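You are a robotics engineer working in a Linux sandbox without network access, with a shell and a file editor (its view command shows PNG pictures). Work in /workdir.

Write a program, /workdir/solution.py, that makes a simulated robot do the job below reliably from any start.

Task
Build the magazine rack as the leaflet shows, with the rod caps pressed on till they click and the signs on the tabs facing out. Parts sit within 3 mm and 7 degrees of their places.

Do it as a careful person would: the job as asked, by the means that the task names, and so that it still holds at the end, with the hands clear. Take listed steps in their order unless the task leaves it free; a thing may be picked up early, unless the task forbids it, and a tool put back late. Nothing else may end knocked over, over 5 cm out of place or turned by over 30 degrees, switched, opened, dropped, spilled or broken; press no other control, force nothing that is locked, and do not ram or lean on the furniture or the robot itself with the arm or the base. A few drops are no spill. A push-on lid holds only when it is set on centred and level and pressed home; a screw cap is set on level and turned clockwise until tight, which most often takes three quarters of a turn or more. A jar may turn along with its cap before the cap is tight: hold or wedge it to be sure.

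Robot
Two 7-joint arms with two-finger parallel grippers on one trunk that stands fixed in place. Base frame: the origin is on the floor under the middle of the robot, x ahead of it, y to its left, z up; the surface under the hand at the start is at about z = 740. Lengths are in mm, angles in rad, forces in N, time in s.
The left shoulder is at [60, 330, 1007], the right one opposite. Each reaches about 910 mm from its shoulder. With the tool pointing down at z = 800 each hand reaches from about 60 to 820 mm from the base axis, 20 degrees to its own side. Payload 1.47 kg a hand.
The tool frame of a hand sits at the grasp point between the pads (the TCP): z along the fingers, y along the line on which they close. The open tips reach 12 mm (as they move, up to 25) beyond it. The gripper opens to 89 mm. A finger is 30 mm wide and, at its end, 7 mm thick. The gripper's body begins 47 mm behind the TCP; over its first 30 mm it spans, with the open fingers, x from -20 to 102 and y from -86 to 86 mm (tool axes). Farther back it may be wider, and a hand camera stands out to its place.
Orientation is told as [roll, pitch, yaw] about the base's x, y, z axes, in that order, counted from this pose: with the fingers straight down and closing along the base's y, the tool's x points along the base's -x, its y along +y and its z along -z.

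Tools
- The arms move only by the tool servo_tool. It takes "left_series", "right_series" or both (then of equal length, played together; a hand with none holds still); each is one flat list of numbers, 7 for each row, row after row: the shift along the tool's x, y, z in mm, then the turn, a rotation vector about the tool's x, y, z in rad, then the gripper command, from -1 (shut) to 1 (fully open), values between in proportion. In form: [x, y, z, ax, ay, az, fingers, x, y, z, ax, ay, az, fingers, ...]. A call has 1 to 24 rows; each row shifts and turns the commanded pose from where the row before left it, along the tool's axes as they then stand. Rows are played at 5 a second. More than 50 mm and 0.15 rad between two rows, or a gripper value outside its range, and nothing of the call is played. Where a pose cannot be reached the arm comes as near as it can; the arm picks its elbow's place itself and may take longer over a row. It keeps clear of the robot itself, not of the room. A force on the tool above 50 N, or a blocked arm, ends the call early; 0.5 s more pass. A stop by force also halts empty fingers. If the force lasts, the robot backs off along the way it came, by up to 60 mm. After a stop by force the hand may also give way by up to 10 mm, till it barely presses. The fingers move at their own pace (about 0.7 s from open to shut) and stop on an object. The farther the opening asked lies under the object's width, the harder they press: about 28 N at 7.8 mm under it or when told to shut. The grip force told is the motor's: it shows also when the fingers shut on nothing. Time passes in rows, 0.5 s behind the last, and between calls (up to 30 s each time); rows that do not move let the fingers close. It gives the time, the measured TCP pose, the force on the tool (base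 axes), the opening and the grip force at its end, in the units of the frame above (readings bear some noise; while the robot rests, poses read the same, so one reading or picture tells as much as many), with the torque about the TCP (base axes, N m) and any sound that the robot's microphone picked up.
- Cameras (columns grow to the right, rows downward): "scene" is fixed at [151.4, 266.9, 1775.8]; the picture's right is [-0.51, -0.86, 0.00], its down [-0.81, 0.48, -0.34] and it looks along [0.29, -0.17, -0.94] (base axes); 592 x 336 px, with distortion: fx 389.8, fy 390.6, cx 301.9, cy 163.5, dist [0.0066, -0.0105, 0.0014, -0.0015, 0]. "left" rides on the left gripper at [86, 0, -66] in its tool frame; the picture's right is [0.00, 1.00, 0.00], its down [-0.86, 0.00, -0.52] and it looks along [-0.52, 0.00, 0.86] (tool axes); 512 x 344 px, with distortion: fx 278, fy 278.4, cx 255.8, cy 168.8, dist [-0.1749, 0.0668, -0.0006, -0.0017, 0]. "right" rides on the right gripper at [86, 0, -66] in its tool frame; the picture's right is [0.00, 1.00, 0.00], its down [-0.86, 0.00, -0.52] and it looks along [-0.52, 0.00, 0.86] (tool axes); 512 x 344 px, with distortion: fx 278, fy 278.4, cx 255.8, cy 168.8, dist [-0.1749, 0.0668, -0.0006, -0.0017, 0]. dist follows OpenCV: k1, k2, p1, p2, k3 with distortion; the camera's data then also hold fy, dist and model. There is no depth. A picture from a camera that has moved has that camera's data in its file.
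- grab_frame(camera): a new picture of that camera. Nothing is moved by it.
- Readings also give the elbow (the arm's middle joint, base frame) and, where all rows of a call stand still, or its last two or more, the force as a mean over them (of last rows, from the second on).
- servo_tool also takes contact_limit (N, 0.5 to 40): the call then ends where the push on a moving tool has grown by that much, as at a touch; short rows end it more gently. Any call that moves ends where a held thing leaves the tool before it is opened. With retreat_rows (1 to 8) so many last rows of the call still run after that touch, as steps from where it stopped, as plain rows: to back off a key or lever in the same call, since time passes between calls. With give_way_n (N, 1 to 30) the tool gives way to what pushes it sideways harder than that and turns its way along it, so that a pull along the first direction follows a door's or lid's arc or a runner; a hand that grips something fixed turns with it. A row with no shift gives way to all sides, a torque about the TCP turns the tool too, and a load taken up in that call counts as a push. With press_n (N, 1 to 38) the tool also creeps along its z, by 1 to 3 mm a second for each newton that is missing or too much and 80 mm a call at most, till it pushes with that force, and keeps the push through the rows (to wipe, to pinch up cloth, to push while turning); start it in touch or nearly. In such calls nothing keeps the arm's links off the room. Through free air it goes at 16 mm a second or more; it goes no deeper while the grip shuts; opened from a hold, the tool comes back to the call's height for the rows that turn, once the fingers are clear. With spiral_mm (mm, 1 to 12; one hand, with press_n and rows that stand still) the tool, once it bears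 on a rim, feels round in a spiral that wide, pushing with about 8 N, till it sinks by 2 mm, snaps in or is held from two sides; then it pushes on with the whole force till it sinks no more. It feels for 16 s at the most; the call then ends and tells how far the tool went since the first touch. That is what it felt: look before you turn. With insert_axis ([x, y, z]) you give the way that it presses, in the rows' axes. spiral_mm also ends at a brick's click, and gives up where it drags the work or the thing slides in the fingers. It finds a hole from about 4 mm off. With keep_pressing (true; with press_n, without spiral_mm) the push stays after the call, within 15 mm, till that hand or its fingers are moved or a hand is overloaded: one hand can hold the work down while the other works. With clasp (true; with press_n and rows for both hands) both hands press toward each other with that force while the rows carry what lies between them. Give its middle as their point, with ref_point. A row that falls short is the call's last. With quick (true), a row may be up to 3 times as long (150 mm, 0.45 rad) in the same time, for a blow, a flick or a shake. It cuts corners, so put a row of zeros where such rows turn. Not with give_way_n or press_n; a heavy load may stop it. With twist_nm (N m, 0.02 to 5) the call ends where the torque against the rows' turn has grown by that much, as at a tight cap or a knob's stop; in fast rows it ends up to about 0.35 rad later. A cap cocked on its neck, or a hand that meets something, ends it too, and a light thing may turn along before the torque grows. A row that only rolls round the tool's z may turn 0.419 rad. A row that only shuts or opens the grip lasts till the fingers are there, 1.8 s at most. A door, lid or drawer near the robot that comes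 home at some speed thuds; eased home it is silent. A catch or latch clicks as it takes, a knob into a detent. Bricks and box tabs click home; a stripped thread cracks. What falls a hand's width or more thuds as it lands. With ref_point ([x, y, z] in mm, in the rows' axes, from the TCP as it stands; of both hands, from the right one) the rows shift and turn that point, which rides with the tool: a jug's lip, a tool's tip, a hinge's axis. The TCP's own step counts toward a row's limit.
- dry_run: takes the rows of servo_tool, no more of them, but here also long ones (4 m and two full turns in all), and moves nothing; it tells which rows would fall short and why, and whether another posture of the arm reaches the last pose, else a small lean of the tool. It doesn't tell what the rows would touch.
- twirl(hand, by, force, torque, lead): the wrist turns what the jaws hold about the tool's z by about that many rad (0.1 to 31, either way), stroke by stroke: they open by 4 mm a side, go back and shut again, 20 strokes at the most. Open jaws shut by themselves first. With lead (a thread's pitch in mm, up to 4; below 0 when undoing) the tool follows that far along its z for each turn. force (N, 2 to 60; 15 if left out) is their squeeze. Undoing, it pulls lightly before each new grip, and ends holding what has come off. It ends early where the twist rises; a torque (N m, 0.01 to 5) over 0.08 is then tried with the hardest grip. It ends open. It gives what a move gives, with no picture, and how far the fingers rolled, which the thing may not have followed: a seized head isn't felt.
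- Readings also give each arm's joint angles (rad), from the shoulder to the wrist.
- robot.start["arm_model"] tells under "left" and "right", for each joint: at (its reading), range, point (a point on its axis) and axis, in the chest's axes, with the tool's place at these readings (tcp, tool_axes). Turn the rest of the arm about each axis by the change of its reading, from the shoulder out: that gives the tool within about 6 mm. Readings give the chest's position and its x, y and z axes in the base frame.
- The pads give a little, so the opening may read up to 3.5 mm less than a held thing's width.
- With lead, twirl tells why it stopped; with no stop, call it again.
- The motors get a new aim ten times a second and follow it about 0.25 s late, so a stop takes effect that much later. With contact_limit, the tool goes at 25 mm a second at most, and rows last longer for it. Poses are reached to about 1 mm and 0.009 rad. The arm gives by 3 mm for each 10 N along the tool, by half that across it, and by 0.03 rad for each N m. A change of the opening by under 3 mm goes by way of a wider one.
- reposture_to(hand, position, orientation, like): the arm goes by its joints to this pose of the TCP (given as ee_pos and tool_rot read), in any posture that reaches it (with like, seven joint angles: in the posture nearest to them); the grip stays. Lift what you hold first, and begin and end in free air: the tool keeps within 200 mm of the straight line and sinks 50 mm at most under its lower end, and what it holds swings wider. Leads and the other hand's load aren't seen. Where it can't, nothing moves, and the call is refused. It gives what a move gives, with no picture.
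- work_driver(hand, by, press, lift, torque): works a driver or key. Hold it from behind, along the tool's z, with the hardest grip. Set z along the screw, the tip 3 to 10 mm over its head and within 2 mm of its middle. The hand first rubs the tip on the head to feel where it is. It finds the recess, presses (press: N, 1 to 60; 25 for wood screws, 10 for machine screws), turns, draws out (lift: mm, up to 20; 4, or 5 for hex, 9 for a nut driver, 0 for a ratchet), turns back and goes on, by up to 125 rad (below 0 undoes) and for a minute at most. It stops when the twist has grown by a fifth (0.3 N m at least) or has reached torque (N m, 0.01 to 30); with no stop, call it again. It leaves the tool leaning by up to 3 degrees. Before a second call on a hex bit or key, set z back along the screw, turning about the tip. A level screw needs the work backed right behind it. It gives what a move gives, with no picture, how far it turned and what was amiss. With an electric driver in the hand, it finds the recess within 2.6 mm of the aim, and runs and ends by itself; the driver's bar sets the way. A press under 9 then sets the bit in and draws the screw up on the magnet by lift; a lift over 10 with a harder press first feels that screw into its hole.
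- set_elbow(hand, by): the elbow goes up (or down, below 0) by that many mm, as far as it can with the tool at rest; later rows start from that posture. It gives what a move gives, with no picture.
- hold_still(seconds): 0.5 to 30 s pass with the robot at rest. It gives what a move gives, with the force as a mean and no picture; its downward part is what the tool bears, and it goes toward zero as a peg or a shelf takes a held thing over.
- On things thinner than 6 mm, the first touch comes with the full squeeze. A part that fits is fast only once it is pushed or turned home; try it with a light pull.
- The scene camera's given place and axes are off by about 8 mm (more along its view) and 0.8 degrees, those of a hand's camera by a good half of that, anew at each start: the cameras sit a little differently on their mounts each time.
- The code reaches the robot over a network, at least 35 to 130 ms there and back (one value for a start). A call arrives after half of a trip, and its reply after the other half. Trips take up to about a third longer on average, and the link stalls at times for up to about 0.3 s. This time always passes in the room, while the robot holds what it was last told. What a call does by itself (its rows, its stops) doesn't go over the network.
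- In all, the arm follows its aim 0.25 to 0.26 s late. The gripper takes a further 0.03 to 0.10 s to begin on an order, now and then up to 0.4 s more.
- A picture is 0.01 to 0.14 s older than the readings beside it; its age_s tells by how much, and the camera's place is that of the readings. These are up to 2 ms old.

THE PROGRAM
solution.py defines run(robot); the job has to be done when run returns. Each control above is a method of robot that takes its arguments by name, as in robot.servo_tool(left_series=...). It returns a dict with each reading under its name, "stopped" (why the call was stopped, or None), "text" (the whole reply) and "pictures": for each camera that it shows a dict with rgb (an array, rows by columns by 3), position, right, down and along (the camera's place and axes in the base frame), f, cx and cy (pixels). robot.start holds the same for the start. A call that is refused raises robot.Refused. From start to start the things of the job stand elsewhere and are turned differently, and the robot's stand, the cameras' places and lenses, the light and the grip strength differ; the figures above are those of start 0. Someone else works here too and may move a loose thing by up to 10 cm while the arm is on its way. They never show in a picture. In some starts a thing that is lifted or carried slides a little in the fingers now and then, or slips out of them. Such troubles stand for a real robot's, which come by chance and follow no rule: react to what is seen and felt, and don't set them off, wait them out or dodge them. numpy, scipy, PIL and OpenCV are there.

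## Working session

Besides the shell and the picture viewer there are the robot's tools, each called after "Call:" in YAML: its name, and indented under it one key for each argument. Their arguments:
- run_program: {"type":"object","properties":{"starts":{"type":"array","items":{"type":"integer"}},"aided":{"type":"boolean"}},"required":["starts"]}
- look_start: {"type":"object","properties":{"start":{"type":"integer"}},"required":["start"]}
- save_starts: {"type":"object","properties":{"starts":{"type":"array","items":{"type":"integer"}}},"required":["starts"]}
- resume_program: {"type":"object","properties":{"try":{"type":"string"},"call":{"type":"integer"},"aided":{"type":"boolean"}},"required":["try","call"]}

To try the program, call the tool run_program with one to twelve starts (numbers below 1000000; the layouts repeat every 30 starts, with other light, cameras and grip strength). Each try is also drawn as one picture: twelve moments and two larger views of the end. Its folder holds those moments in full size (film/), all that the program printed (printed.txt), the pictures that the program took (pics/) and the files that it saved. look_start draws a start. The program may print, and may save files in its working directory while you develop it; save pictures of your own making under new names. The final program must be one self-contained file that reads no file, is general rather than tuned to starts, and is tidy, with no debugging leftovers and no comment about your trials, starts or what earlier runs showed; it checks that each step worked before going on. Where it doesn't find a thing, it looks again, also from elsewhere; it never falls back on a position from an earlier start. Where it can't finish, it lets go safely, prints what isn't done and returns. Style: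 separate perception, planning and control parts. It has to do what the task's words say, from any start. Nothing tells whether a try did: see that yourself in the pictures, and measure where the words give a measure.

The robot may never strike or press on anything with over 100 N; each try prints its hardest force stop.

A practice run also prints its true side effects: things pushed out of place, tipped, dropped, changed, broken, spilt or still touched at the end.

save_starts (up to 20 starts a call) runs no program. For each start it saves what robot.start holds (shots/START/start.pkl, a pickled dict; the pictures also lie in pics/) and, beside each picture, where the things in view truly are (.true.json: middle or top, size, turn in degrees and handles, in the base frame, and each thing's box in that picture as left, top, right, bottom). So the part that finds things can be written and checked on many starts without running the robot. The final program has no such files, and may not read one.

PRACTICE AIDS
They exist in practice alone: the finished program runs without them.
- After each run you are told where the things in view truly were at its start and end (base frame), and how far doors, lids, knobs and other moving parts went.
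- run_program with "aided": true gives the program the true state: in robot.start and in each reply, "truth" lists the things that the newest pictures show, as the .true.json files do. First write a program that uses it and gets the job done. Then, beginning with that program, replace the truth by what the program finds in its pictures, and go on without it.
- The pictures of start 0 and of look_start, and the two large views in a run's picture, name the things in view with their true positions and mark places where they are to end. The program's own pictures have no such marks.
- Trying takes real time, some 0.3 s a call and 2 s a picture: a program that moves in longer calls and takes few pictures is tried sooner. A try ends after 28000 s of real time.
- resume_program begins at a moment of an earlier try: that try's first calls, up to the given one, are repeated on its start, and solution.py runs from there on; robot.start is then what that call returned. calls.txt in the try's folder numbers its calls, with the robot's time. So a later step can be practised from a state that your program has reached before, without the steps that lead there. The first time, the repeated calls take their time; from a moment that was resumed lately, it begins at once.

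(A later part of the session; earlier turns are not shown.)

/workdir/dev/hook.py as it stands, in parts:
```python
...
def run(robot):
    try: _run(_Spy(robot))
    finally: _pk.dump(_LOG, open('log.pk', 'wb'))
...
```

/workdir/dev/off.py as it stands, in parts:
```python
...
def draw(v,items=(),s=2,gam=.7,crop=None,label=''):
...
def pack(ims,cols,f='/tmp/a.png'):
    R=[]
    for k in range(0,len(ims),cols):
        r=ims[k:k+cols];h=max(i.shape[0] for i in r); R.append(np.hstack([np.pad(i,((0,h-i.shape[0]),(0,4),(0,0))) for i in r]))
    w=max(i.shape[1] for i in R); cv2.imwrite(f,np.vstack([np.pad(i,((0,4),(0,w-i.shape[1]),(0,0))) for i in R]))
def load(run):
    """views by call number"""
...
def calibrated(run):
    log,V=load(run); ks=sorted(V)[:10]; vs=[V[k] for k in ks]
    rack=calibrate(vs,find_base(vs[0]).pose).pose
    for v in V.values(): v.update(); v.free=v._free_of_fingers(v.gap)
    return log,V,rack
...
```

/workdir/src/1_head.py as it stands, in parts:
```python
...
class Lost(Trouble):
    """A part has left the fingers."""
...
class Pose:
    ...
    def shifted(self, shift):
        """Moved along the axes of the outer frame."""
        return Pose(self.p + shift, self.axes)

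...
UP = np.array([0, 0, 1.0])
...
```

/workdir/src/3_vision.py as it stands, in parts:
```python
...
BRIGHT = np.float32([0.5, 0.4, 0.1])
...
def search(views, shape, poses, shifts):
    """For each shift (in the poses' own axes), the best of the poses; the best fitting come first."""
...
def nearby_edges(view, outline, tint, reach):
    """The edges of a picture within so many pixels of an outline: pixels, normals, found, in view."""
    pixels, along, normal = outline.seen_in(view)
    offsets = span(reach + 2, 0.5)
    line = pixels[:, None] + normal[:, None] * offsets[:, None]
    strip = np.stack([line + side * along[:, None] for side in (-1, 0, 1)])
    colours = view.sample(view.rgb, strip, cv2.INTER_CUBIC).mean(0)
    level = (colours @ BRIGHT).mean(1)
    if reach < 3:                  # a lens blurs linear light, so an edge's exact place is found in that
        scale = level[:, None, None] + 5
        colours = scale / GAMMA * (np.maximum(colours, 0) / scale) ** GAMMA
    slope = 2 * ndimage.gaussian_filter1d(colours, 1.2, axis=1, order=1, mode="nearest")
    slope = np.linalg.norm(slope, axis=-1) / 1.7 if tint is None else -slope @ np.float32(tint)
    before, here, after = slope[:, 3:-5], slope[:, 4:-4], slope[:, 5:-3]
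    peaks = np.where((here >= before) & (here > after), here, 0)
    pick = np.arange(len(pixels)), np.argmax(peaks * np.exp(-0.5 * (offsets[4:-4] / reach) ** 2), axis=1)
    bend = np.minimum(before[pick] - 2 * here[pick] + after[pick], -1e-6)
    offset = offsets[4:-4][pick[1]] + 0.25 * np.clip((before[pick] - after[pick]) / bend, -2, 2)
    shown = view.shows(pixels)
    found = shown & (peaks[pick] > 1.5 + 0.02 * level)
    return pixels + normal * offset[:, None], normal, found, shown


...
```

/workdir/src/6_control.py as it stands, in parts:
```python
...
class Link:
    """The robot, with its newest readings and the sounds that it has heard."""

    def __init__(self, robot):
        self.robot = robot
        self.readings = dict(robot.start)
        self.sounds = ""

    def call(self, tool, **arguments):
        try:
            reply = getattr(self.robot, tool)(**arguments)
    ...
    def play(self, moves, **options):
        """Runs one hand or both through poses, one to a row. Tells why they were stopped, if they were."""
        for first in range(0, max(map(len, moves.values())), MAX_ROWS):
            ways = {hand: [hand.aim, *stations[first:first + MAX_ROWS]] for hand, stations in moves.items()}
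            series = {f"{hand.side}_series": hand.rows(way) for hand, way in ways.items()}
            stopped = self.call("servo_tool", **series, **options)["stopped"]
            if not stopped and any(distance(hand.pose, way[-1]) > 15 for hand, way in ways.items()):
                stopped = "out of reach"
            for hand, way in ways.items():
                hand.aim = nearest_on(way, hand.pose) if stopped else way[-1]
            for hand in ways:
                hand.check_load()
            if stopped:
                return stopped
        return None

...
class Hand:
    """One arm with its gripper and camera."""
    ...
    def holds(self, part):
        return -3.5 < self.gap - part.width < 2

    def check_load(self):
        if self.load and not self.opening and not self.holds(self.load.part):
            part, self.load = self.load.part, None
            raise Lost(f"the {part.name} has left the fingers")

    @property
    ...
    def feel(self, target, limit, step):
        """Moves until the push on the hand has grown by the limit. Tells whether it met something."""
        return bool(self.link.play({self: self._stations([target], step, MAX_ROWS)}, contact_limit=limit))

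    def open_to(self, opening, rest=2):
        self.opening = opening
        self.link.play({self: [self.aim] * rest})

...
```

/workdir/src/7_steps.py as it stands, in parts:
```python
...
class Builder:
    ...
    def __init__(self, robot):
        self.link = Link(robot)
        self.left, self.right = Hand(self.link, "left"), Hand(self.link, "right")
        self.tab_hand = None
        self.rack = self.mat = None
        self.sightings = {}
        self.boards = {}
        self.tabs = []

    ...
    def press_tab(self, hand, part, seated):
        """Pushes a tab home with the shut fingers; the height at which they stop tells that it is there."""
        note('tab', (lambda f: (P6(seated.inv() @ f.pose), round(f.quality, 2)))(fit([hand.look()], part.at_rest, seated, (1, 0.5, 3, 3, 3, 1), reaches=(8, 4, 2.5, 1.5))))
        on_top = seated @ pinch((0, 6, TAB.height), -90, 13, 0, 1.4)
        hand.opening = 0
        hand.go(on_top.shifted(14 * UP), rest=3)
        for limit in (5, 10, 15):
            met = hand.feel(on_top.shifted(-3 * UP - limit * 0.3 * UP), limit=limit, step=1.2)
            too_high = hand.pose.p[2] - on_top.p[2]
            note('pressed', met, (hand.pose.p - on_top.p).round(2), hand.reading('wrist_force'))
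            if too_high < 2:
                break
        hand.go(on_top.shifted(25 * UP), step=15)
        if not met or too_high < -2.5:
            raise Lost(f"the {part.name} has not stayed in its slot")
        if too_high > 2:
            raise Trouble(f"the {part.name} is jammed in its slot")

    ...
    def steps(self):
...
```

Call:
run_program:
  starts: [20,4]

```text
start 20: the program ran to its end; ended at 709 s after 469 calls; force stops 0; side effects: none; picture: runs/019_start20/film.png
truly, at the start (base frame, mm): end board middle [515.0, 467.0, 829.0], turned -90.0 degrees; divider middle [515.0, 515.0, 811.0], turned -90.0 degrees; divider middle [515.0, 419.0, 811.0], turned -90.0 degrees; divider middle [515.0, 323.0, 811.0], turned -90.0 degrees; end board middle [515.0, 371.0, 829.0], turned -90.0 degrees; tie rod middle [566.0, -105.0, 767.0], turned 0.0 degrees; tie rod middle [636.0, -105.0, 767.0], turned 0.0 degrees; season tab middle [405.0, -131.0, 769.0], turned -90.0 degrees; season tab middle [405.0, -5.0, 769.0], turned -90.0 degrees; season tab middle [405.0, -194.0, 769.0], turned -90.0 degrees; season tab middle [405.0, -68.0, 769.0], turned -90.0 degrees; rod cap middle [490.0, -59.0, 760.0], turned -90.0 degrees; rod cap middle [490.0, -139.0, 760.0], turned -90.0 degrees; rack base middle [515.0, 160.0, 759.0], turned -90.0 degrees; rack project board middle [515.0, 160.0, 754.0], turned -90.0 degrees
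truly, at the end (base frame, mm): end board middle [527.0, 245.0, 839.0], turned -90.0 degrees; divider middle [527.0, 160.0, 821.0], turned -90.0 degrees; divider middle [527.0, 202.0, 821.0], turned -90.0 degrees; divider middle [527.0, 118.0, 821.0], turned -90.0 degrees; end board middle [527.0, 76.0, 839.0], turned -90.0 degrees; tie rod middle [639.0, 157.0, 843.0], turned 0.0 degrees; tie rod middle [415.0, 158.0, 843.0], turned 0.0 degrees; season tab middle [381.0, 223.0, 779.0], turned -90.0 degrees; season tab middle [405.0, -5.0, 769.0], turned -90.0 degrees; season tab middle [405.0, -194.0, 769.0], turned -90.0 degrees; season tab middle [405.0, -68.0, 769.0], turned -90.0 degrees; rack base middle [515.0, 160.0, 759.0], turned -90.0 degrees; rack project board middle [515.0, 160.0, 754.0], turned -90.0 degrees; rack leaflet middle [870.0, 263.0, 873.0], turned -78.0 degrees
Looking again, since the green tab has not stayed in its slot
Stopped at: green tab, since no green tab is to be seen.
Not done: green tab, pink tab, yellow tab, blue tab

start 4: the program ran to its end; ended at 133 s after 92 calls; force stops 0; side effects: none; picture: runs/019_start4/film.png
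truly, at the start (base frame, mm): end board middle [465.0, 317.0, 829.0], turned -90.0 degrees; divider middle [465.0, 365.0, 811.0], turned -90.0 degrees; divider middle [465.0, 269.0, 811.0], turned -90.0 degrees; divider middle [465.0, 173.0, 811.0], turned -90.0 degrees; end board middle [465.0, 221.0, 829.0], turned -90.0 degrees; tie rod middle [516.0, -255.0, 767.0], turned 0.0 degrees; tie rod middle [586.0, -255.0, 767.0], turned 0.0 degrees; season tab middle [355.0, -281.0, 769.0], turned -90.0 degrees; season tab middle [355.0, -155.0, 769.0], turned -90.0 degrees; season tab middle [355.0, -344.0, 769.0], turned -90.0 degrees; season tab middle [355.0, -218.0, 769.0], turned -90.0 degrees; rod cap middle [440.0, -209.0, 760.0], turned -90.0 degrees; rod cap middle [440.0, -289.0, 760.0], turned -90.0 degrees; rack base middle [465.0, 10.0, 759.0], turned -90.0 degrees; rack project board middle [465.0, 10.0, 754.0], turned -90.0 degrees
truly, at the end (base frame, mm): end board middle [465.0, 317.0, 829.0], turned -90.0 degrees; divider middle [477.0, 10.0, 821.0], turned -90.0 degrees; divider middle [477.0, 52.0, 821.0], turned -90.0 degrees; divider middle [466.0, 173.0, 811.0], turned -90.0 degrees; end board middle [465.0, 221.0, 829.0], turned -90.0 degrees; tie rod middle [516.0, -255.0, 767.0], turned 0.0 degrees; tie rod middle [586.0, -255.0, 767.0], turned 0.0 degrees; season tab middle [355.0, -281.0, 769.0], turned -90.0 degrees; season tab middle [355.0, -155.0, 769.0], turned -90.0 degrees; season tab middle [355.0, -218.0, 769.0], turned -90.0 degrees; rod cap middle [440.0, -209.0, 760.0], turned -90.0 degrees; rod cap middle [440.0, -289.0, 760.0], turned -90.0 degrees; rack base middle [465.0, 10.0, 759.0], turned -90.0 degrees; rack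 project board middle [465.0, 10.0, 754.0], turned -90.0 degrees; rack leaflet middle [780.0, 69.0, 873.0], turned -91.0 degrees
Looking again, since the divider has left the fingers
Stopped at: divider 3, since the right hand did not get through: stopped in row 1 (left hand): the held thing left the tool; the commanded pose is now the measured one.
Not done: divider 3, end board 1, end board 2, near rod, far rod, near cap, far cap, setting the boards straight, green tab, pink tab, yellow tab, blue tab
```

```bash
cd /workdir && tail -22 runs/019_start20/notes.txt; echo; grep -v cand runs/019_start4/notes.txt; sed -n '84,95p' runs/019_start4/trace.txt; sed -n '452,466p' runs/019_start20/trace.txt
```

```text
[435] cand [317.66 -49.92 749.01   0.02  -0.01 100.03] 0.0
[437] close green tab [-109.9  -290.5   -19.92    0.1    -0.     89.82] 0.48
[441] grip 0 32.0 [-0.49 -0.33  0.52 -0.31 -0.01 -0.15]
[445]    carried [-0.02 -1.2  -0.88  1.88  0.33 -0.06] 0.86 [ 0.61 -0.01  0.48 -1.87  0.07  0.24] 0.82
[445] held [-0.02 -1.2  -0.88  1.88  0.33 -0.06] 0.86
[445] base [0.   0.52 0.12] 0.84
[449] peck 0.0 True [-13.25   0.45  -0.69] [0.0, -0.8, -0.1]
[451] peck -0.3 True [-12.31   0.12  -0.75] [0.5, -0.4, 0.2]
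[453] peck -0.7 False [-13.27  -1.04  -3.27] [-0.3, -0.4, 0.1]
[454] wall False -2.0 [-0.9, 1.3, 0.5]
[456] level [ 0.17 -0.93 -3.66  0.14 -7.09  0.36] [1.7, 2.4, 2.0] [0.05, -0.07, -0.06]
[459] tab (array([ 0.58,  0.06,  0.62,  0.19, -1.94, -0.88]), np.float64(0.37))
[461] pressed False [-0.45  1.38 -0.42] [-1.1, -1.1, 4.8]
[462] Looking again, since the green tab has not stayed in its slot
[465] cand [312.63 -81.28 749.01  -0.84  -0.02  78.25] 0.22
[465] cand [315.87 -33.33 749.01   0.02  -0.    80.03] 0.0
[465] cand [315.9   -1.31 749.02   0.02  -0.    80.03] 0.0
[465] cand [ 305.09 -108.36  749.01    0.02   -0.01  100.03] 0.0
[467] cand [ 303.38 -134.72  749.01    0.02   -0.     80.03] 0.0
[467] cand [318.7  -59.33 749.01   0.02  -0.01 100.03] 0.0
[467] cand [316.81 -32.49 749.01  -0.35  -0.01  89.05] 0.26
[467] Stopped at: green tab, since no green tab is to be seen.

[0] ===== finding the base
[16] cal [464.86  10.05 768.76  -0.01  -0.02   0.05] 0.9692565679150363 [ 7.43  2.95 -4.93 -2.   -2.89 -1.97]
[25] cal [464.87  10.15 768.58   0.03   0.02  -0.02] 0.9786808794137242 [-0.62 -1.96 -2.47  6.75 -3.48  2.4 ]
[25] ===== divider 1
[34] close divider [ -1.17 258.87 -20.44  -0.     0.     0.03] 0.91
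[38] grip 0 6.0 [ 0.56  1.08  1.06  0.03  0.02 -0.08]
[42] base [0.4  0.44 0.02] 0.99
[42]    carried [ 1.34  0.23  1.77 -0.49  0.05 -0.08] 0.87 [ 1.35  0.2   1.79 -0.48  0.05 -0.07] 0.87
[42] held [ 1.34  0.23  1.77 -0.49  0.05 -0.08] 0.87
[47] peck 0.0 False [-120.41    0.4    -4.3 ] [1.0, 0.2, -0.6]
[48] wall False -2.0 [1.5, -0.8, -1.7]
[50] level [-0.4   0.99 -5.87  0.26 -0.23  0.  ] [1.6, 0.3, -1.0] [-0.07, -0.12, 0.01]
[51] seated [-0.34  0.63 -8.47  0.15  0.05 -0.  ] [0.0, 0.0, 0.9] [-0.06, 0.02, 0.0]
[54] ===== divider 2
[57] close divider [ -1.2  355.18 -21.08  -0.     0.     0.02] 0.91
[61] grip 0 6.1 [ 1.15  1.08 -0.14  0.09  0.02 -0.03]
[65] base [0.25 0.69 0.01] 1.0
[65]    carried [ 1.18  0.17  2.37 -0.42  0.04 -0.02] 0.84 [ 1.17  0.14  2.39 -0.41  0.05 -0.02] 0.84
[65] held [ 1.18  0.17  2.37 -0.42  0.04 -0.02] 0.84
[70] peck 0.0 True [-121.36   -0.      1.35] [0.2, -0.3, -0.9]
[72] peck 0.0 True [-121.63    0.4    -0.8 ] [0.2, 0.2, 0.0]
[74] peck -0.7 False [-120.19   -0.35   -4.34] [-0.1, -0.1, -2.0]
[75] wall True 0.12 [1.8, 0.4, -1.7]
[77] level [ 0.2  -0.75 -5.5  -0.03 -0.07  0.05] [1.2, 0.6, -0.9] [0.11, -0.15, 0.07]
[78] seated [  0.04  -1.22 -10.5    0.03   0.04   0.05] [-1.4, 2.7, 6.7] [0.23, -0.08, 0.03]
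[81] ===== divider 3
[84] close divider [ -0.06 163.17 -20.45   0.     0.     0.02] 0.9
[88] grip 0 6.0 [-0.21  0.78  0.61  0.09  0.02  0.02]
[89] Looking again, since the divider has left the fingers
[90] Stopped at: divider 3, since the right hand did not get through: stopped in row 1 (left hand): the held thing left the tool; the commanded pose is now the measured one.
84 grab_ {'camera': 'left'}
85 servo  t124.6 l n1 [464.8, 173.3, 918.8] [  0.   0. 180.] F[0.5, 0.8, -0.5] T[0.0, 0.04, -0.02] g21.8 e1302
86 servo  t125.4 l n1 [464.0, 174.0, 907.4] [  0.    0.1 180. ] F[-0.5, 0.3, -0.1] T[0.0, 0.03, 0.0] g21.8 e1300
87 servo {'contact_limit': 5} t127.5 l n8 [464.8, 172.4, 878.4] [  0.   0. 180.] F[-0.5, -0.2, 0.6] T[0.0, -0.03, -0.03] g21.8 e1300
88 servo  t128.7 l n2 [464.7, 172.5, 878.1] [  -0.1    0.  -180. ] F[-0.2, -0.5, -0.5] T[0.07, 0.03, 0.02] g6.0 e1300
89 servo  t129.8 l n3 [465.1, 172.1, 904.3] [ -0.1   0.1 180. ] F[-0.1, -0.4, 0.8] T[-0.01, -0.01, 0.02] g0.0 e1306
90 servo  t130.7 r n1 [476.1, -178.8, 1124.2] [  0.1 -18.6  89.8] F[0.3, -0.1, -0.6] T[-0.02, 0.03, 0.01] g88.6 e1304 stopped in row 1 (left hand): the held thing left the tool; the commanded pose is now the measured one
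91 servo  t132.0 l n4 [465.1, 172.7, 1039.0] [   0.    0. -180.] F[0.0, 0.0, 0.2] T[0.02, 0.02, 0.04] g0.0 e1303
92 servo  t132.9 r n1 [476.1, -178.8, 1124.2] [  0.  -18.6  89.8] F[0.6, 0.1, 0.2] T[-0.01, 0.02, 0.02] g88.6 e1304
452 servo  t682.8 r n1 [371.9, 216.4, 816.5] [ 14.1 -14.6  -3.5] F[0.0, 0.0, -0.1] T[0.02, -0.03, -0.02] g32.0 e1224
453 servo {'contact_limit': 3} t685.4 r n10 [373.3, 215.9, 811.1] [ 13.5 -14.1  -3.3] F[-0.3, -0.4, 0.1] T[0.01, 0.0, 0.04] g32.0 e1225
454 servo {'contact_limit': 3} t687.2 r n6 [373.8, 212.9, 811.4] [ 13.8 -14.1  -2.8] F[-0.9, 1.3, 0.5] T[0.09, 0.04, -0.02] g32.0 e1224
455 servo {'contact_limit': 6} t690.7 r n14 [373.2, 217.5, 808.4] [  7.9 -14.6  -1.4] F[1.5, 3.3, 1.3] T[0.14, -0.07, -0.02] g32.0 e1212
456 servo {'contact_limit': 6} t691.5 r n1 [373.0, 217.8, 807.9] [  7.7 -14.6  -1.4] F[1.7, 2.4, 2.0] T[0.05, -0.07, -0.06] g32.0 e1214
457 servo  t693.3 r n4 [372.7, 217.5, 808.1] [  7.6 -14.5  -1.4] F[0.5, 0.6, 0.2] T[0.0, 0.01, 0.0] g36.1 e1214
458 servo  t694.7 r n4 [372.5, 216.1, 842.2] [  7.6 -14.5  -1.4] F[0.2, 0.4, -0.6] T[0.04, 0.0, 0.01] g36.1 e1230
459 grab_ {'camera': 'right'}
460 servo  t696.3 r n4 [369.2, 223.1, 836.8] [ -0.1 -12.8   0.4] F[-0.4, -0.1, -0.6] T[-0.01, -0.03, -0.01] g0.0 e1209
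461 servo {'contact_limit': 5} t700.1 r n16 [368.7, 224.6, 821.6] [  0.  -13.    0.3] F[-1.1, -1.1, 4.8] T[-0.06, -0.05, -0.02] g0.0 e1200
462 servo  t701.1 r n2 [368.3, 223.8, 847.7] [  0.  -12.8   0.3] F[0.0, 0.9, 0.3] T[0.02, 0.04, 0.0] g0.0 e1211
463 servo  t702.6 r n4 [369.4, 224.2, 974.0] [ -0.1 -12.7   0.4] F[-0.8, -0.6, -0.5] T[0.03, 0.0, 0.0] g0.0 e1233
464 servo  t705.4 r n11 [376.5, -90.5, 940.3] [0.1 7.2 0.2] F[-0.5, 0.8, 0.8] T[-0.01, -0.01, 0.01] g88.7 e1306
465 grab_ {'camera': 'right'}
466 servo  t707.4 r n6 [377.5, -56.7, 1005.6] [ -0.2   9.2 -25.2] F[-0.5, -0.4, 0.5] T[-0.01, -0.01, 0.01] g88.7 e1304
```

```bash
cd /workdir && python3 - <<'E'
def sub(f,a,b):
    s=open(f).read(); assert s.count(a)==1,(f,a); open(f,'w').write(s.replace(a,b))
f='src/6_control.py'
sub(f,'''    """The robot, with its newest readings and the sounds that it has heard."""
''','''    """The robot, with its hands, its newest readings and the sounds that it has heard."""
''')
sub(f,'''        self.sounds = ""

    def call''','''        self.sounds = ""
        self.hands = Hand(self, "left"), Hand(self, "right")

    def call''')
sub(f,'''            for hand in ways:
                hand.check_load()
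''','''            for hand in self.hands:
                hand.check_load(stopped)
''')
sub(f,'''    def check_load(self):
        if self.load and not self.opening and not self.holds(self.load.part):
            part, self.load = self.load.part, None
            raise Lost(f"the {part.name} has left the fingers")
''','''    def check_load(self, stopped):
        told = f"({self.side} hand): the held thing left" in (stopped or "")
        if self.load and not self.opening and (told or not self.holds(self.load.part)):
            part, self.load = self.load.part, None
            self.open_to(part.opening)
            self.open_to(part.opening)
            raise Lost(f"the {part.name} has left the fingers")
''')
f='src/7_steps.py'
sub(f,'''Hand(self.link, "left"), Hand(self.link, "right")''','''self.link.hands''')
sub(f,'''            met = hand.feel(on_top.shifted(-3 * UP - limit * 0.3 * UP), limit=limit, step=1.2)
''','''            met = hand.feel(on_top.shifted(-7 * UP), limit=limit, step=1.2)
''')
sub(f,'''        if not met or too_high < -2.5:
''','''        if too_high < -3:
''')
E
./build.sh ""
```

```text
(no output)
```

Call:
run_program:
  starts: [4,20,1,10]

```text
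start 4: the program ran to its end; ended at 532 s after 367 calls; force stops 0; side effects: none; picture: runs/020_start4/film.png
truly, at the start (base frame, mm): end board middle [465.0, 317.0, 829.0], turned -90.0 degrees; divider middle [465.0, 365.0, 811.0], turned -90.0 degrees; divider middle [465.0, 269.0, 811.0], turned -90.0 degrees; divider middle [465.0, 173.0, 811.0], turned -90.0 degrees; end board middle [465.0, 221.0, 829.0], turned -90.0 degrees; tie rod middle [516.0, -255.0, 767.0], turned 0.0 degrees; tie rod middle [586.0, -255.0, 767.0], turned 0.0 degrees; season tab middle [355.0, -281.0, 769.0], turned -90.0 degrees; season tab middle [355.0, -155.0, 769.0], turned -90.0 degrees; season tab middle [355.0, -344.0, 769.0], turned -90.0 degrees; season tab middle [355.0, -218.0, 769.0], turned -90.0 degrees; rod cap middle [440.0, -209.0, 760.0], turned -90.0 degrees; rod cap middle [440.0, -289.0, 760.0], turned -90.0 degrees; rack base middle [465.0, 10.0, 759.0], turned -90.0 degrees; rack project board middle [465.0, 10.0, 754.0], turned -90.0 degrees
truly, at the end (base frame, mm): end board middle [477.0, 94.0, 839.0], turned -90.0 degrees; divider middle [477.0, 10.0, 821.0], turned -90.0 degrees; divider middle [476.0, 52.0, 821.0], turned -90.0 degrees; divider middle [477.0, -32.0, 821.0], turned -90.0 degrees; end board middle [476.0, -74.0, 839.0], turned -90.0 degrees; tie rod middle [588.0, 7.0, 843.0], turned 0.0 degrees; tie rod middle [364.0, 7.0, 843.0], turned 0.0 degrees; season tab middle [355.0, -281.0, 769.0], turned -90.0 degrees; season tab middle [355.0, -155.0, 769.0], turned -90.0 degrees; season tab middle [355.0, -344.0, 769.0], turned -90.0 degrees; season tab middle [355.0, -218.0, 769.0], turned -90.0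 degrees; rod cap middle [365.0, 110.0, 843.0], turned 179.0 degrees; rod cap middle [589.0, 110.0, 843.0], turned 178.0 degrees; rack base middle [465.0, 10.0, 759.0], turned -90.0 degrees; rack project board middle [465.0, 10.0, 754.0], turned -90.0 degrees; rack leaflet middle [780.0, 69.0, 873.0], turned -91.0 degrees
Stopped at: setting the boards straight, since a cap does not sit on its rod.
Not done: setting the boards straight, green tab, pink tab, yellow tab, blue tab

start 20: the program ran to its end; ended at 627 s after 424 calls; force stops 0; side effects: none; picture: runs/020_start20/film.png
truly, at the start (base frame, mm): end board middle [515.0, 467.0, 829.0], turned -90.0 degrees; divider middle [515.0, 515.0, 811.0], turned -90.0 degrees; divider middle [515.0, 419.0, 811.0], turned -90.0 degrees; divider middle [515.0, 323.0, 811.0], turned -90.0 degrees; end board middle [515.0, 371.0, 829.0], turned -90.0 degrees; tie rod middle [566.0, -105.0, 767.0], turned 0.0 degrees; tie rod middle [636.0, -105.0, 767.0], turned 0.0 degrees; season tab middle [405.0, -131.0, 769.0], turned -90.0 degrees; season tab middle [405.0, -5.0, 769.0], turned -90.0 degrees; season tab middle [405.0, -194.0, 769.0], turned -90.0 degrees; season tab middle [405.0, -68.0, 769.0], turned -90.0 degrees; rod cap middle [490.0, -59.0, 760.0], turned -90.0 degrees; rod cap middle [490.0, -139.0, 760.0], turned -90.0 degrees; rack base middle [515.0, 160.0, 759.0], turned -90.0 degrees; rack project board middle [515.0, 160.0, 754.0], turned -90.0 degrees
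truly, at the end (base frame, mm): end board middle [527.0, 76.0, 839.0], turned -90.0 degrees; divider middle [526.0, 160.0, 821.0], turned -90.0 degrees; divider middle [526.0, 202.0, 821.0], turned -90.0 degrees; divider middle [526.0, 118.0, 821.0], turned -90.0 degrees; end board middle [526.0, 244.0, 839.0], turned -90.0 degrees; tie rod middle [639.0, 156.0, 843.0], turned 0.0 degrees; tie rod middle [415.0, 157.0, 843.0], turned 0.0 degrees; season tab middle [405.0, -131.0, 769.0], turned -90.0 degrees; season tab middle [405.0, -5.0, 769.0], turned -90.0 degrees; season tab middle [405.0, -194.0, 769.0], turned -90.0 degrees; season tab middle [405.0, -68.0, 769.0], turned -90.0 degrees; rack base middle [515.0, 160.0, 759.0], turned -90.0 degrees; rack project board middle [515.0, 160.0, 754.0], turned -90.0 degrees; rack leaflet middle [870.0, 263.0, 873.0], turned -78.0 degrees
Looking again, since the divider has left the fingers
Stopped at: green tab, since no green tab is to be seen.
Not done: green tab, pink tab, yellow tab, blue tab

start 1: the program ran to its end; ended at 703 s after 470 calls; force stops 0; side effects: none; picture: runs/020_start1/film.png
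truly, at the start (base frame, mm): end board middle [415.0, 517.0, 829.0], turned -90.0 degrees; divider middle [415.0, 565.0, 811.0], turned -90.0 degrees; divider middle [415.0, 469.0, 811.0], turned -90.0 degrees; divider middle [415.0, 373.0, 811.0], turned -90.0 degrees; end board middle [415.0, 421.0, 829.0], turned -90.0 degrees; tie rod middle [465.0, -55.0, 767.0], turned 0.0 degrees; tie rod middle [535.0, -55.0, 767.0], turned 0.0 degrees; season tab middle [305.0, -81.0, 769.0], turned -90.0 degrees; season tab middle [305.0, 45.0, 769.0], turned -90.0 degrees; season tab middle [305.0, -144.0, 769.0], turned -90.0 degrees; season tab middle [305.0, -18.0, 769.0], turned -90.0 degrees; rod cap middle [390.0, -9.0, 760.0], turned -90.0 degrees; rod cap middle [390.0, -89.0, 760.0], turned -90.0 degrees; rack base middle [415.0, 210.0, 759.0], turned -90.0 degrees; rack leaflet middle [762.0, 327.0, 873.0], turned -101.0 degrees; rack project board middle [415.0, 210.0, 754.0], turned -90.0 degrees
truly, at the end (base frame, mm): end board middle [426.0, 295.0, 839.0], turned -90.0 degrees; divider middle [426.0, 169.0, 821.0], turned -90.0 degrees; divider middle [426.0, 252.0, 821.0], turned -90.0 degrees; divider middle [426.0, 211.0, 821.0], turned -90.0 degrees; end board middle [426.0, 127.0, 839.0], turned -90.0 degrees; tie rod middle [314.0, 209.0, 843.0], turned 0.0 degrees; tie rod middle [538.0, 209.0, 843.0], turned 0.0 degrees; season tab middle [305.0, -81.0, 769.0], turned -90.0 degrees; season tab middle [305.0, 45.0, 769.0], turned -90.0 degrees; season tab middle [305.0, -144.0, 769.0], turned -90.0 degrees; season tab middle [305.0, -18.0, 769.0], turned -90.0 degrees; rod cap middle [315.0, 312.0, 843.0], turned 179.0 degrees; rack base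 middle [415.0, 211.0, 759.0], turned -90.0 degrees; rack project board middle [415.0, 210.0, 754.0], turned -90.0 degrees; rack leaflet middle [762.0, 327.0, 873.0], turned -101.0 degrees
Stopped at: setting the boards straight, since a cap does not sit on its rod.
Not done: setting the boards straight, green tab, pink tab, yellow tab, blue tab

start 10: the program ran to its end; ended at 912 s after 624 calls; force stops 0; side effects: none; picture: runs/020_start10/film.png
truly, at the start (base frame, mm): end board middle [515.0, 367.0, 829.0], turned -90.0 degrees; divider middle [515.0, 415.0, 811.0], turned -90.0 degrees; divider middle [515.0, 319.0, 811.0], turned -90.0 degrees; divider middle [515.0, 223.0, 811.0], turned -90.0 degrees; end board middle [515.0, 271.0, 829.0], turned -90.0 degrees; tie rod middle [566.0, -205.0, 767.0], turned 0.0 degrees; tie rod middle [636.0, -205.0, 767.0], turned 0.0 degrees; season tab middle [405.0, -231.0, 769.0], turned -90.0 degrees; season tab middle [405.0, -105.0, 769.0], turned -90.0 degrees; season tab middle [405.0, -294.0, 769.0], turned -90.0 degrees; season tab middle [405.0, -168.0, 769.0], turned -90.0 degrees; rod cap middle [490.0, -159.0, 760.0], turned -90.0 degrees; rod cap middle [490.0, -239.0, 760.0], turned -90.0 degrees; rack base middle [515.0, 60.0, 759.0], turned -90.0 degrees; rack project board middle [515.0, 60.0, 754.0], turned -90.0 degrees
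truly, at the end (base frame, mm): end board middle [528.0, -24.0, 839.0], turned -90.0 degrees; divider middle [527.0, 61.0, 821.0], turned -90.0 degrees; divider middle [527.0, 103.0, 821.0], turned -90.0 degrees; divider middle [527.0, 19.0, 821.0], turned -90.0 degrees; end board middle [527.0, 145.0, 839.0], turned -90.0 degrees; tie rod middle [639.0, 58.0, 843.0], turned 0.0 degrees; tie rod middle [415.0, 58.0, 843.0], turned 0.0 degrees; season tab middle [381.0, 83.0, 781.0], turned -90.0 degrees; season tab middle [381.0, 40.0, 779.0], turned -89.0 degrees; season tab middle [405.0, -168.0, 769.0], turned -90.0 degrees; rod cap middle [414.0, 161.0, 843.0], turned 180.0 degrees; rod cap middle [639.0, 161.0, 843.0], turned 1.0 degrees; rack base middle [515.0, 61.0, 759.0], turned -90.0 degrees; rack project board middle [515.0, 60.0, 754.0], turned -90.0 degrees
Looking again, since the end board has left the fingers
Stopped at: blue tab, since the blue tab could not be taken.
Not done: blue tab
```

```bash
cd /workdir; tail -8 runs/020_start4/notes.txt; echo; tail -8 runs/020_start1/notes.txt; echo; tail -14 runs/020_start20/notes.txt; echo; sed -n '/green tab/,$p' runs/020_start10/notes.txt | grep -v "carried"
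```

```text
[347] False [ 0.2   1.45  0.15 -0.28 -0.01  0.2 ] [0.7, 2.3, 1.0] [0.4, -2.1, 0.2] [-0.6  -0.87  0.17] snap
[353]   leans [(-2, 0.1), (-1, 0.6), (0, 0.4), (1, 0.4), (2, 0.4)]
[356] ===== setting the boards straight
[359] base [ 0.27  0.66 -0.04] 0.9
[365]   leans [(-2, 0.5), (-1, 0.7), (0, 0.3), (1, 0.3), (2, 0.3)]
[365]   rod -1 [-0.07 -0.31  0.05] 1.0 [-2.67 -2.43  1.09] 0.81
[365]   rod 1 [-0.05  0.34  0.11] 0.92 [ 0.08 -1.61  0.02] 0.27
[365] Stopped at: setting the boards straight, since a cap does not sit on its rod.

[450] False [ 0.28  2.04  0.53  0.05 -0.03  0.08] [-0.8, 3.5, 0.5] [0.1, -4.5, 0.7] [-0.57  1.28  0.13] snap
[456]   leans [(-2, 1.0), (-1, -0.0), (0, -0.0), (1, -0.5), (2, -0.1)]
[459] ===== setting the boards straight
[462] base [-0.06  0.18 -0.11] 1.0
[468]   leans [(-2, 1.1), (-1, 0.0), (0, 0.0), (1, -0.5), (2, -0.4)]
[468]   rod -1 [-0.36  0.38  0.17] 1.0 [-1.97 -1.85  0.78] 0.92
[468]   rod 1 [-0.2   0.61  0.09] 0.92 [-0.31 -1.75 -0.13] 0.35
[468] Stopped at: setting the boards straight, since a cap does not sit on its rod.

[403]   leans [(-2, -0.0), (-1, 0.1), (0, 0.3), (1, 0.1), (2, -0.1)]
[406] ===== setting the boards straight
[409] base [-0.38  0.17 -0.1 ] 0.9
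[415]   leans [(-2, 0.1), (-1, -0.0), (0, 0.2), (1, -0.0), (2, -0.1)]
[415]   rod -1 [-0.41 -1.07  0.19] 1.0 [-2.73 -3.72  1.14] 0.96
[415]   rod 1 [ 0.55 -0.94  0.3 ] 0.88 [ 0.67 -2.38 -0.05] 0.96
[415] ===== green tab
[420] cand [ 404.07 -130.42  748.91   -0.12   -0.02   88.66] 0.57
[420] cand [316.74 -24.58 748.84   0.02  -0.02  80.06] 0.0
[420] cand [315.6  -74.58 748.82  -0.84  -0.03  88.37] 0.26
[420] cand [ 316.05 -103.13  748.81    0.01   -0.02  100.06] 0.0
[422] cand [ 404.09 -131.09  748.7     0.14   -0.02   88.32] 0.55
[422] cand [318.61 -75.38 748.82  -0.05  -0.02  98.88] 0.06
[422] Stopped at: green tab, since no green tab is to be seen.

[505] ===== green tab
[511] cand [ 404.72 -230.56  748.68   -0.25   -0.01   88.92] 0.89
[513] close green tab [-110.71 -291.61  -19.65   -0.25    0.     89.79] 0.65
[517] grip 0 32.2 [-0.24  1.66 -0.06  0.19  0.25  0.05]
[521] held [ 0.24 -0.67 -0.38  0.11 -0.3   0.23] 0.98
[521] base [ 0.53 -0.27  0.11] 0.86
[525] peck 0.0 False [-13.93  -0.95  -3.79] [-1.2, 0.3, 0.1]
[526] wall True -0.0 [-0.8, 1.4, 1.0]
[528] level [ 1.07 -0.71 -4.13  0.27 -6.95 -0.16] [-0.6, -1.4, -0.5] [-0.05, -0.01, 0.0]
[531] tab (array([ 0.15,  0.11,  0.39, -0.24, -1.34, -0.36]), np.float64(0.3))
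[533] pressed True [0.87 0.1  0.2 ] [-0.5, -0.6, 0.3]
[534] ===== pink tab
[537] cand [ 404.4  -104.85  748.53   -0.23   -0.01   90.15] 0.86
[539] close pink tab [-111.11 -164.89  -19.82   -0.22   -0.     89.69] 0.98
[543] grip 0 32.0 [ 0.96  1.03  0.23  0.    0.22 -0.04]
[546] held [-0.05 -1.43 -0.59 -5.69 -0.14 -0.2 ] 0.88
[546] base [-0.26  0.31  0.09] 0.89
[550] peck 0.0 True [-12.58   0.79  -0.96] [0.1, 0.5, 1.2]
[552] peck -0.1 True [-12.99   0.85  -0.7 ] [-1.0, 0.3, 0.3]
[554] peck -0.3 False [-11.94  -0.51  -3.5 ] [0.1, -0.3, 0.2]
[555] wall False -2.0 [0.8, 0.9, -0.5]
[557] level [ 0.93 -0.71 -3.79 -0.21 -6.82 -0.39] [-0.6, -1.1, -0.5] [-0.08, 0.04, -0.02]
[560] tab (array([ 1.19,  0.25, -1.13,  1.69, -2.11, -0.1 ]), np.float64(0.37))
[562] pressed True [1.46 1.82 0.21] [0.3, 0.4, -0.3]
[563] ===== yellow tab
[566] cand [ 404.83 -293.26  748.54   -0.38   -0.01   90.13] 0.8
[568] close yellow tab [-112.44 -354.17  -19.89   -0.38    0.     90.32] 0.98
[572] grip 0 31.8 [-1.54  0.94 -0.85  0.07  0.09 -0.24]
[575] held [-0.4   1.66  2.33 -4.05 -0.47 -0.41] 0.82
[575] base [-0.02 -0.28 -0.06] 0.75
[579] peck 0.0 True [-13.55   0.28   2.11] [0.4, 0.6, 0.2]
[581] held [ 0.53 -1.83 -2.1   3.35  0.1  -0.44] 0.88
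[581] base [-0.19 -0.02 -0.02] 0.77
[585] peck 0.0 True [-13.2   -0.69   0.11] [-1.2, 0.5, 0.2]
[587] peck 0.1 False [-12.69  -0.43  -4.8 ] [-0.8, 0.2, -0.2]
[588] wall True -0.3 [0.7, 1.4, 0.3]
[590] level [ 0.99 -1.11 -5.67  0.2  -7.22 -0.19] [-0.7, -0.5, 0.2] [-0.01, 0.01, 0.0]
[593] tab (array([ 0.15,  0.15,  1.52, -3.47, -1.45, -0.29]), np.float64(0.28))
[595] pressed True [0.44 0.33 0.22] [-0.3, -0.3, -0.9]
[596] ===== blue tab
[599] cand [ 404.34 -167.7   748.71   -0.17   -0.01   90.14] 0.57
[601] cand [ 404.24 -168.25  748.62   -0.08   -0.01   90.5 ] 0.73
[603] close blue tab [-110.84 -228.38  -19.65   -0.08   -0.     90.02] 0.22
[607] cand [ 404.45 -168.29  748.79   -0.18   -0.01   89.6 ] 0.61
[609] close blue tab [-110.68 -227.79  -19.65   -0.17    0.     90.41] 0.17
[613] cand [ 404.34 -168.35  748.76   -0.15   -0.01   89.55] 0.68
[615] close blue tab [-110.1  -227.38  -19.69   -0.15    0.     91.03] 0.17
[619] cand [ 404.2  -168.12  748.79   -0.15   -0.01   91.1 ] 0.61
[621] close blue tab [-110.35 -227.83  -19.68   -0.14    0.     91.6 ] 0.2
[622] Stopped at: blue tab, since the blue tab could not be taken.
```

```bash
cd /workdir && cat > dev/replay.py <<'E'
"""replay.py RUN [grep]: runs the current sources on the logged replies until the calls diverge"""
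import sys,glob,pickle,io,re
OFFLINE=True
exec(''.join(open(f).read() for f in sorted(glob.glob('/workdir/src/[1-9]*.py'))))
np.set_printoptions(precision=2,suppress=True,linewidth=200)
def P6(p): return np.r_[p.p,Rotation.from_matrix(p.axes).as_euler('xyz',degrees=True)].round(2)
log=pickle.load(open(f'/workdir/runs/{sys.argv[1]}/log.pk','rb')); pat=sys.argv[2] if len(sys.argv)>2 else ''
if len(sys.argv)>3: exec(sys.argv[3])
class End(Exception): pass
class Fake:
    class Refused(Exception): pass
    start=log[0][2]; i=0
    def __getattr__(s,n):
        def call(**k):
            Fake.i+=1
            if Fake.i>=len(log): raise End('end of log')
            m,a,r=log[Fake.i]
            if m!=n or {x for x in a if 'series' in x or 'limit' in x}!={x for x in k if 'series' in x or 'limit' in x}: raise End(f'diverged at {Fake.i}')
            if isinstance(r,str): raise s.Refused(r)
            return r
        return call
def note(*a):
    b=io.StringIO(); print(f'[{Fake.i}]',*a,file=b,end='')
    if re.search(pat,b.getvalue()): print(b.getvalue())
def dev_steps(b): return b.steps()
try: run(Fake())
except End as e: print(e)
E
python3 - <<'E'
def sub(f,a,b):
    s=open(f).read(); assert s.count(a)==1,(f,a); open(f,'w').write(s.replace(a,b))
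sub('/workdir/src/3_vision.py','''    if reach < 3:                  # a lens blurs linear light, so an edge's exact place is found in that
''','''    if reach < 3 and (tint is None or tint is BRIGHT):     # a lens blurs linear light, so edges lie true in that
''')
E
(python3 dev/replay.py 020_start10 'rod -?1 |tab|cand.* (0.[4-9]|1.0)' | tail -32) & (python3 dev/replay.py 020_start4 'rod|cap' > /tmp/o4) ; wait; cat /tmp/o4; sed -n '589,597p' runs/020_start10/trace.txt
```

```text
[32] cand [514.33 319.29 748.61   0.01  -0.01   0.08] 0.95
[32] cand [514.66 223.39 749.02   0.01  -0.01   0.11] 0.82
[32] cand [513.61 415.19 748.2    0.01  -0.01   0.01] 0.85
[108] cand [514.07 271.24 748.55   0.01  -0.01   0.1 ] 0.92
[108] cand [513.37 367.33 748.54   0.01  -0.01   0.04] 0.95
Looking again, since the end board has left the fingers
[150] cand [513.66 271.11 748.59   0.01  -0.01   0.16] 0.89
[150] cand [516.62 206.33 746.32   0.01  -0.01   0.55] 0.2
[179] cand [ 565.4  -290.15  766.06    0.41   -0.01    0.05] 0.9
[179] cand [ 635.53 -289.83  766.71    0.23   -0.01    0.09] 0.94
[179] cand [ 360.8  -358.97  766.64    0.01   -0.01    0.08] 0.45
diverged at 302
[209] ===== near rod
[216] close rod [ 121.2  -348.64   -2.88    0.32    0.      0.09] 0.83
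[227] rod False [ 0.6   0.76 -0.38  0.24 -0.26  0.1 ] [0.2, 1.1, -0.2] [0.02, -0.02, 0.01]
[250] ===== far rod
[256] close rod [  51.14 -349.15   -2.52    0.17    0.      0.01] 0.9
[267] rod False [-0.49  0.98 -0.46 -0.11 -0.    0.01] [0.3, 0.1, 0.6] [0.02, 0.02, 0.0]
[290] ===== near cap
Stopped at: near cap, since the left hand did not get through: out of reach.
[294] Stopped at: near cap, since the left hand did not get through: out of reach.
Not done: near cap, far cap, setting the boards straight, green tab, pink tab, yellow tab, blue tab
diverged at 295
589 servo {'contact_limit': 6} t873.8 l n14 [376.3, 34.9, 806.9] [  7.  -12.   -0.5] F[-0.3, -0.2, -0.8] T[-0.03, 0.0, 0.01] g31.8 e1289
590 servo {'contact_limit': 6} t874.6 l n1 [376.3, 34.9, 806.9] [  7.  -12.   -0.5] F[-0.7, -0.5, 0.2] T[-0.01, 0.01, 0.0] g31.8 e1289
591 servo  t876.2 l n4 [376.7, 35.1, 806.4] [  6.6 -12.3  -0.4] F[0.0, -1.2, 1.3] T[0.01, 0.01, -0.04] g35.8 e1289
592 servo  t877.6 l n4 [376.2, 36.1, 841.9] [  6.5 -12.3  -0.4] F[-0.8, -0.2, 0.8] T[0.03, 0.04, -0.01] g36.2 e1298
593 grab_ {'camera': 'left'}
594 servo  t879.1 l n4 [371.4, 39.0, 834.8] [  0.3 -12.7   0.1] F[0.1, 0.3, -0.2] T[0.0, -0.02, 0.02] g0.1 e1298
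595 servo {'contact_limit': 5} t882.9 l n18 [370.0, 39.5, 821.8] [  0.1 -12.9   0.2] F[-0.3, -0.3, -0.9] T[0.0, -0.01, 0.01] g0.1 e1300 stopped in row 16 (left hand): the force on the tool changed by as much as was asked; the commanded pose now lies on the row's line, as far along as the tool got
596 servo  t883.9 l n2 [369.5, 38.6, 847.6] [  0.  -12.9   0.2] F[0.5, 0.3, -0.4] T[-0.02, 0.02, 0.0] g0.1 e1303
597 servo  t885.3 l n4 [367.4, 39.3, 972.6] [  0.1 -12.9   0.2] F[-0.3, 1.2, -0.2] T[-0.02, -0.01, 0.03] g0.1 e1302
```

```bash
cd /workdir && cat > /tmp/t1.py <<'E'
exec(open('dev/off.py').read())
log,V,rack=calibrated('020_start10')
ks=[k for k in V if k>=560]; print(ks)
pack([draw(V[k],s=2.5,label=k)[100:620,150:1130] for k in (581,593)]+[draw(V[603],s=2.5,label=603)[100:620,350:930]],1)
E
python3 /tmp/t1.py
```

```text
[560, 566, 568, 575, 581, 593, 599, 601, 603, 607, 609, 613, 615, 619, 621]
```

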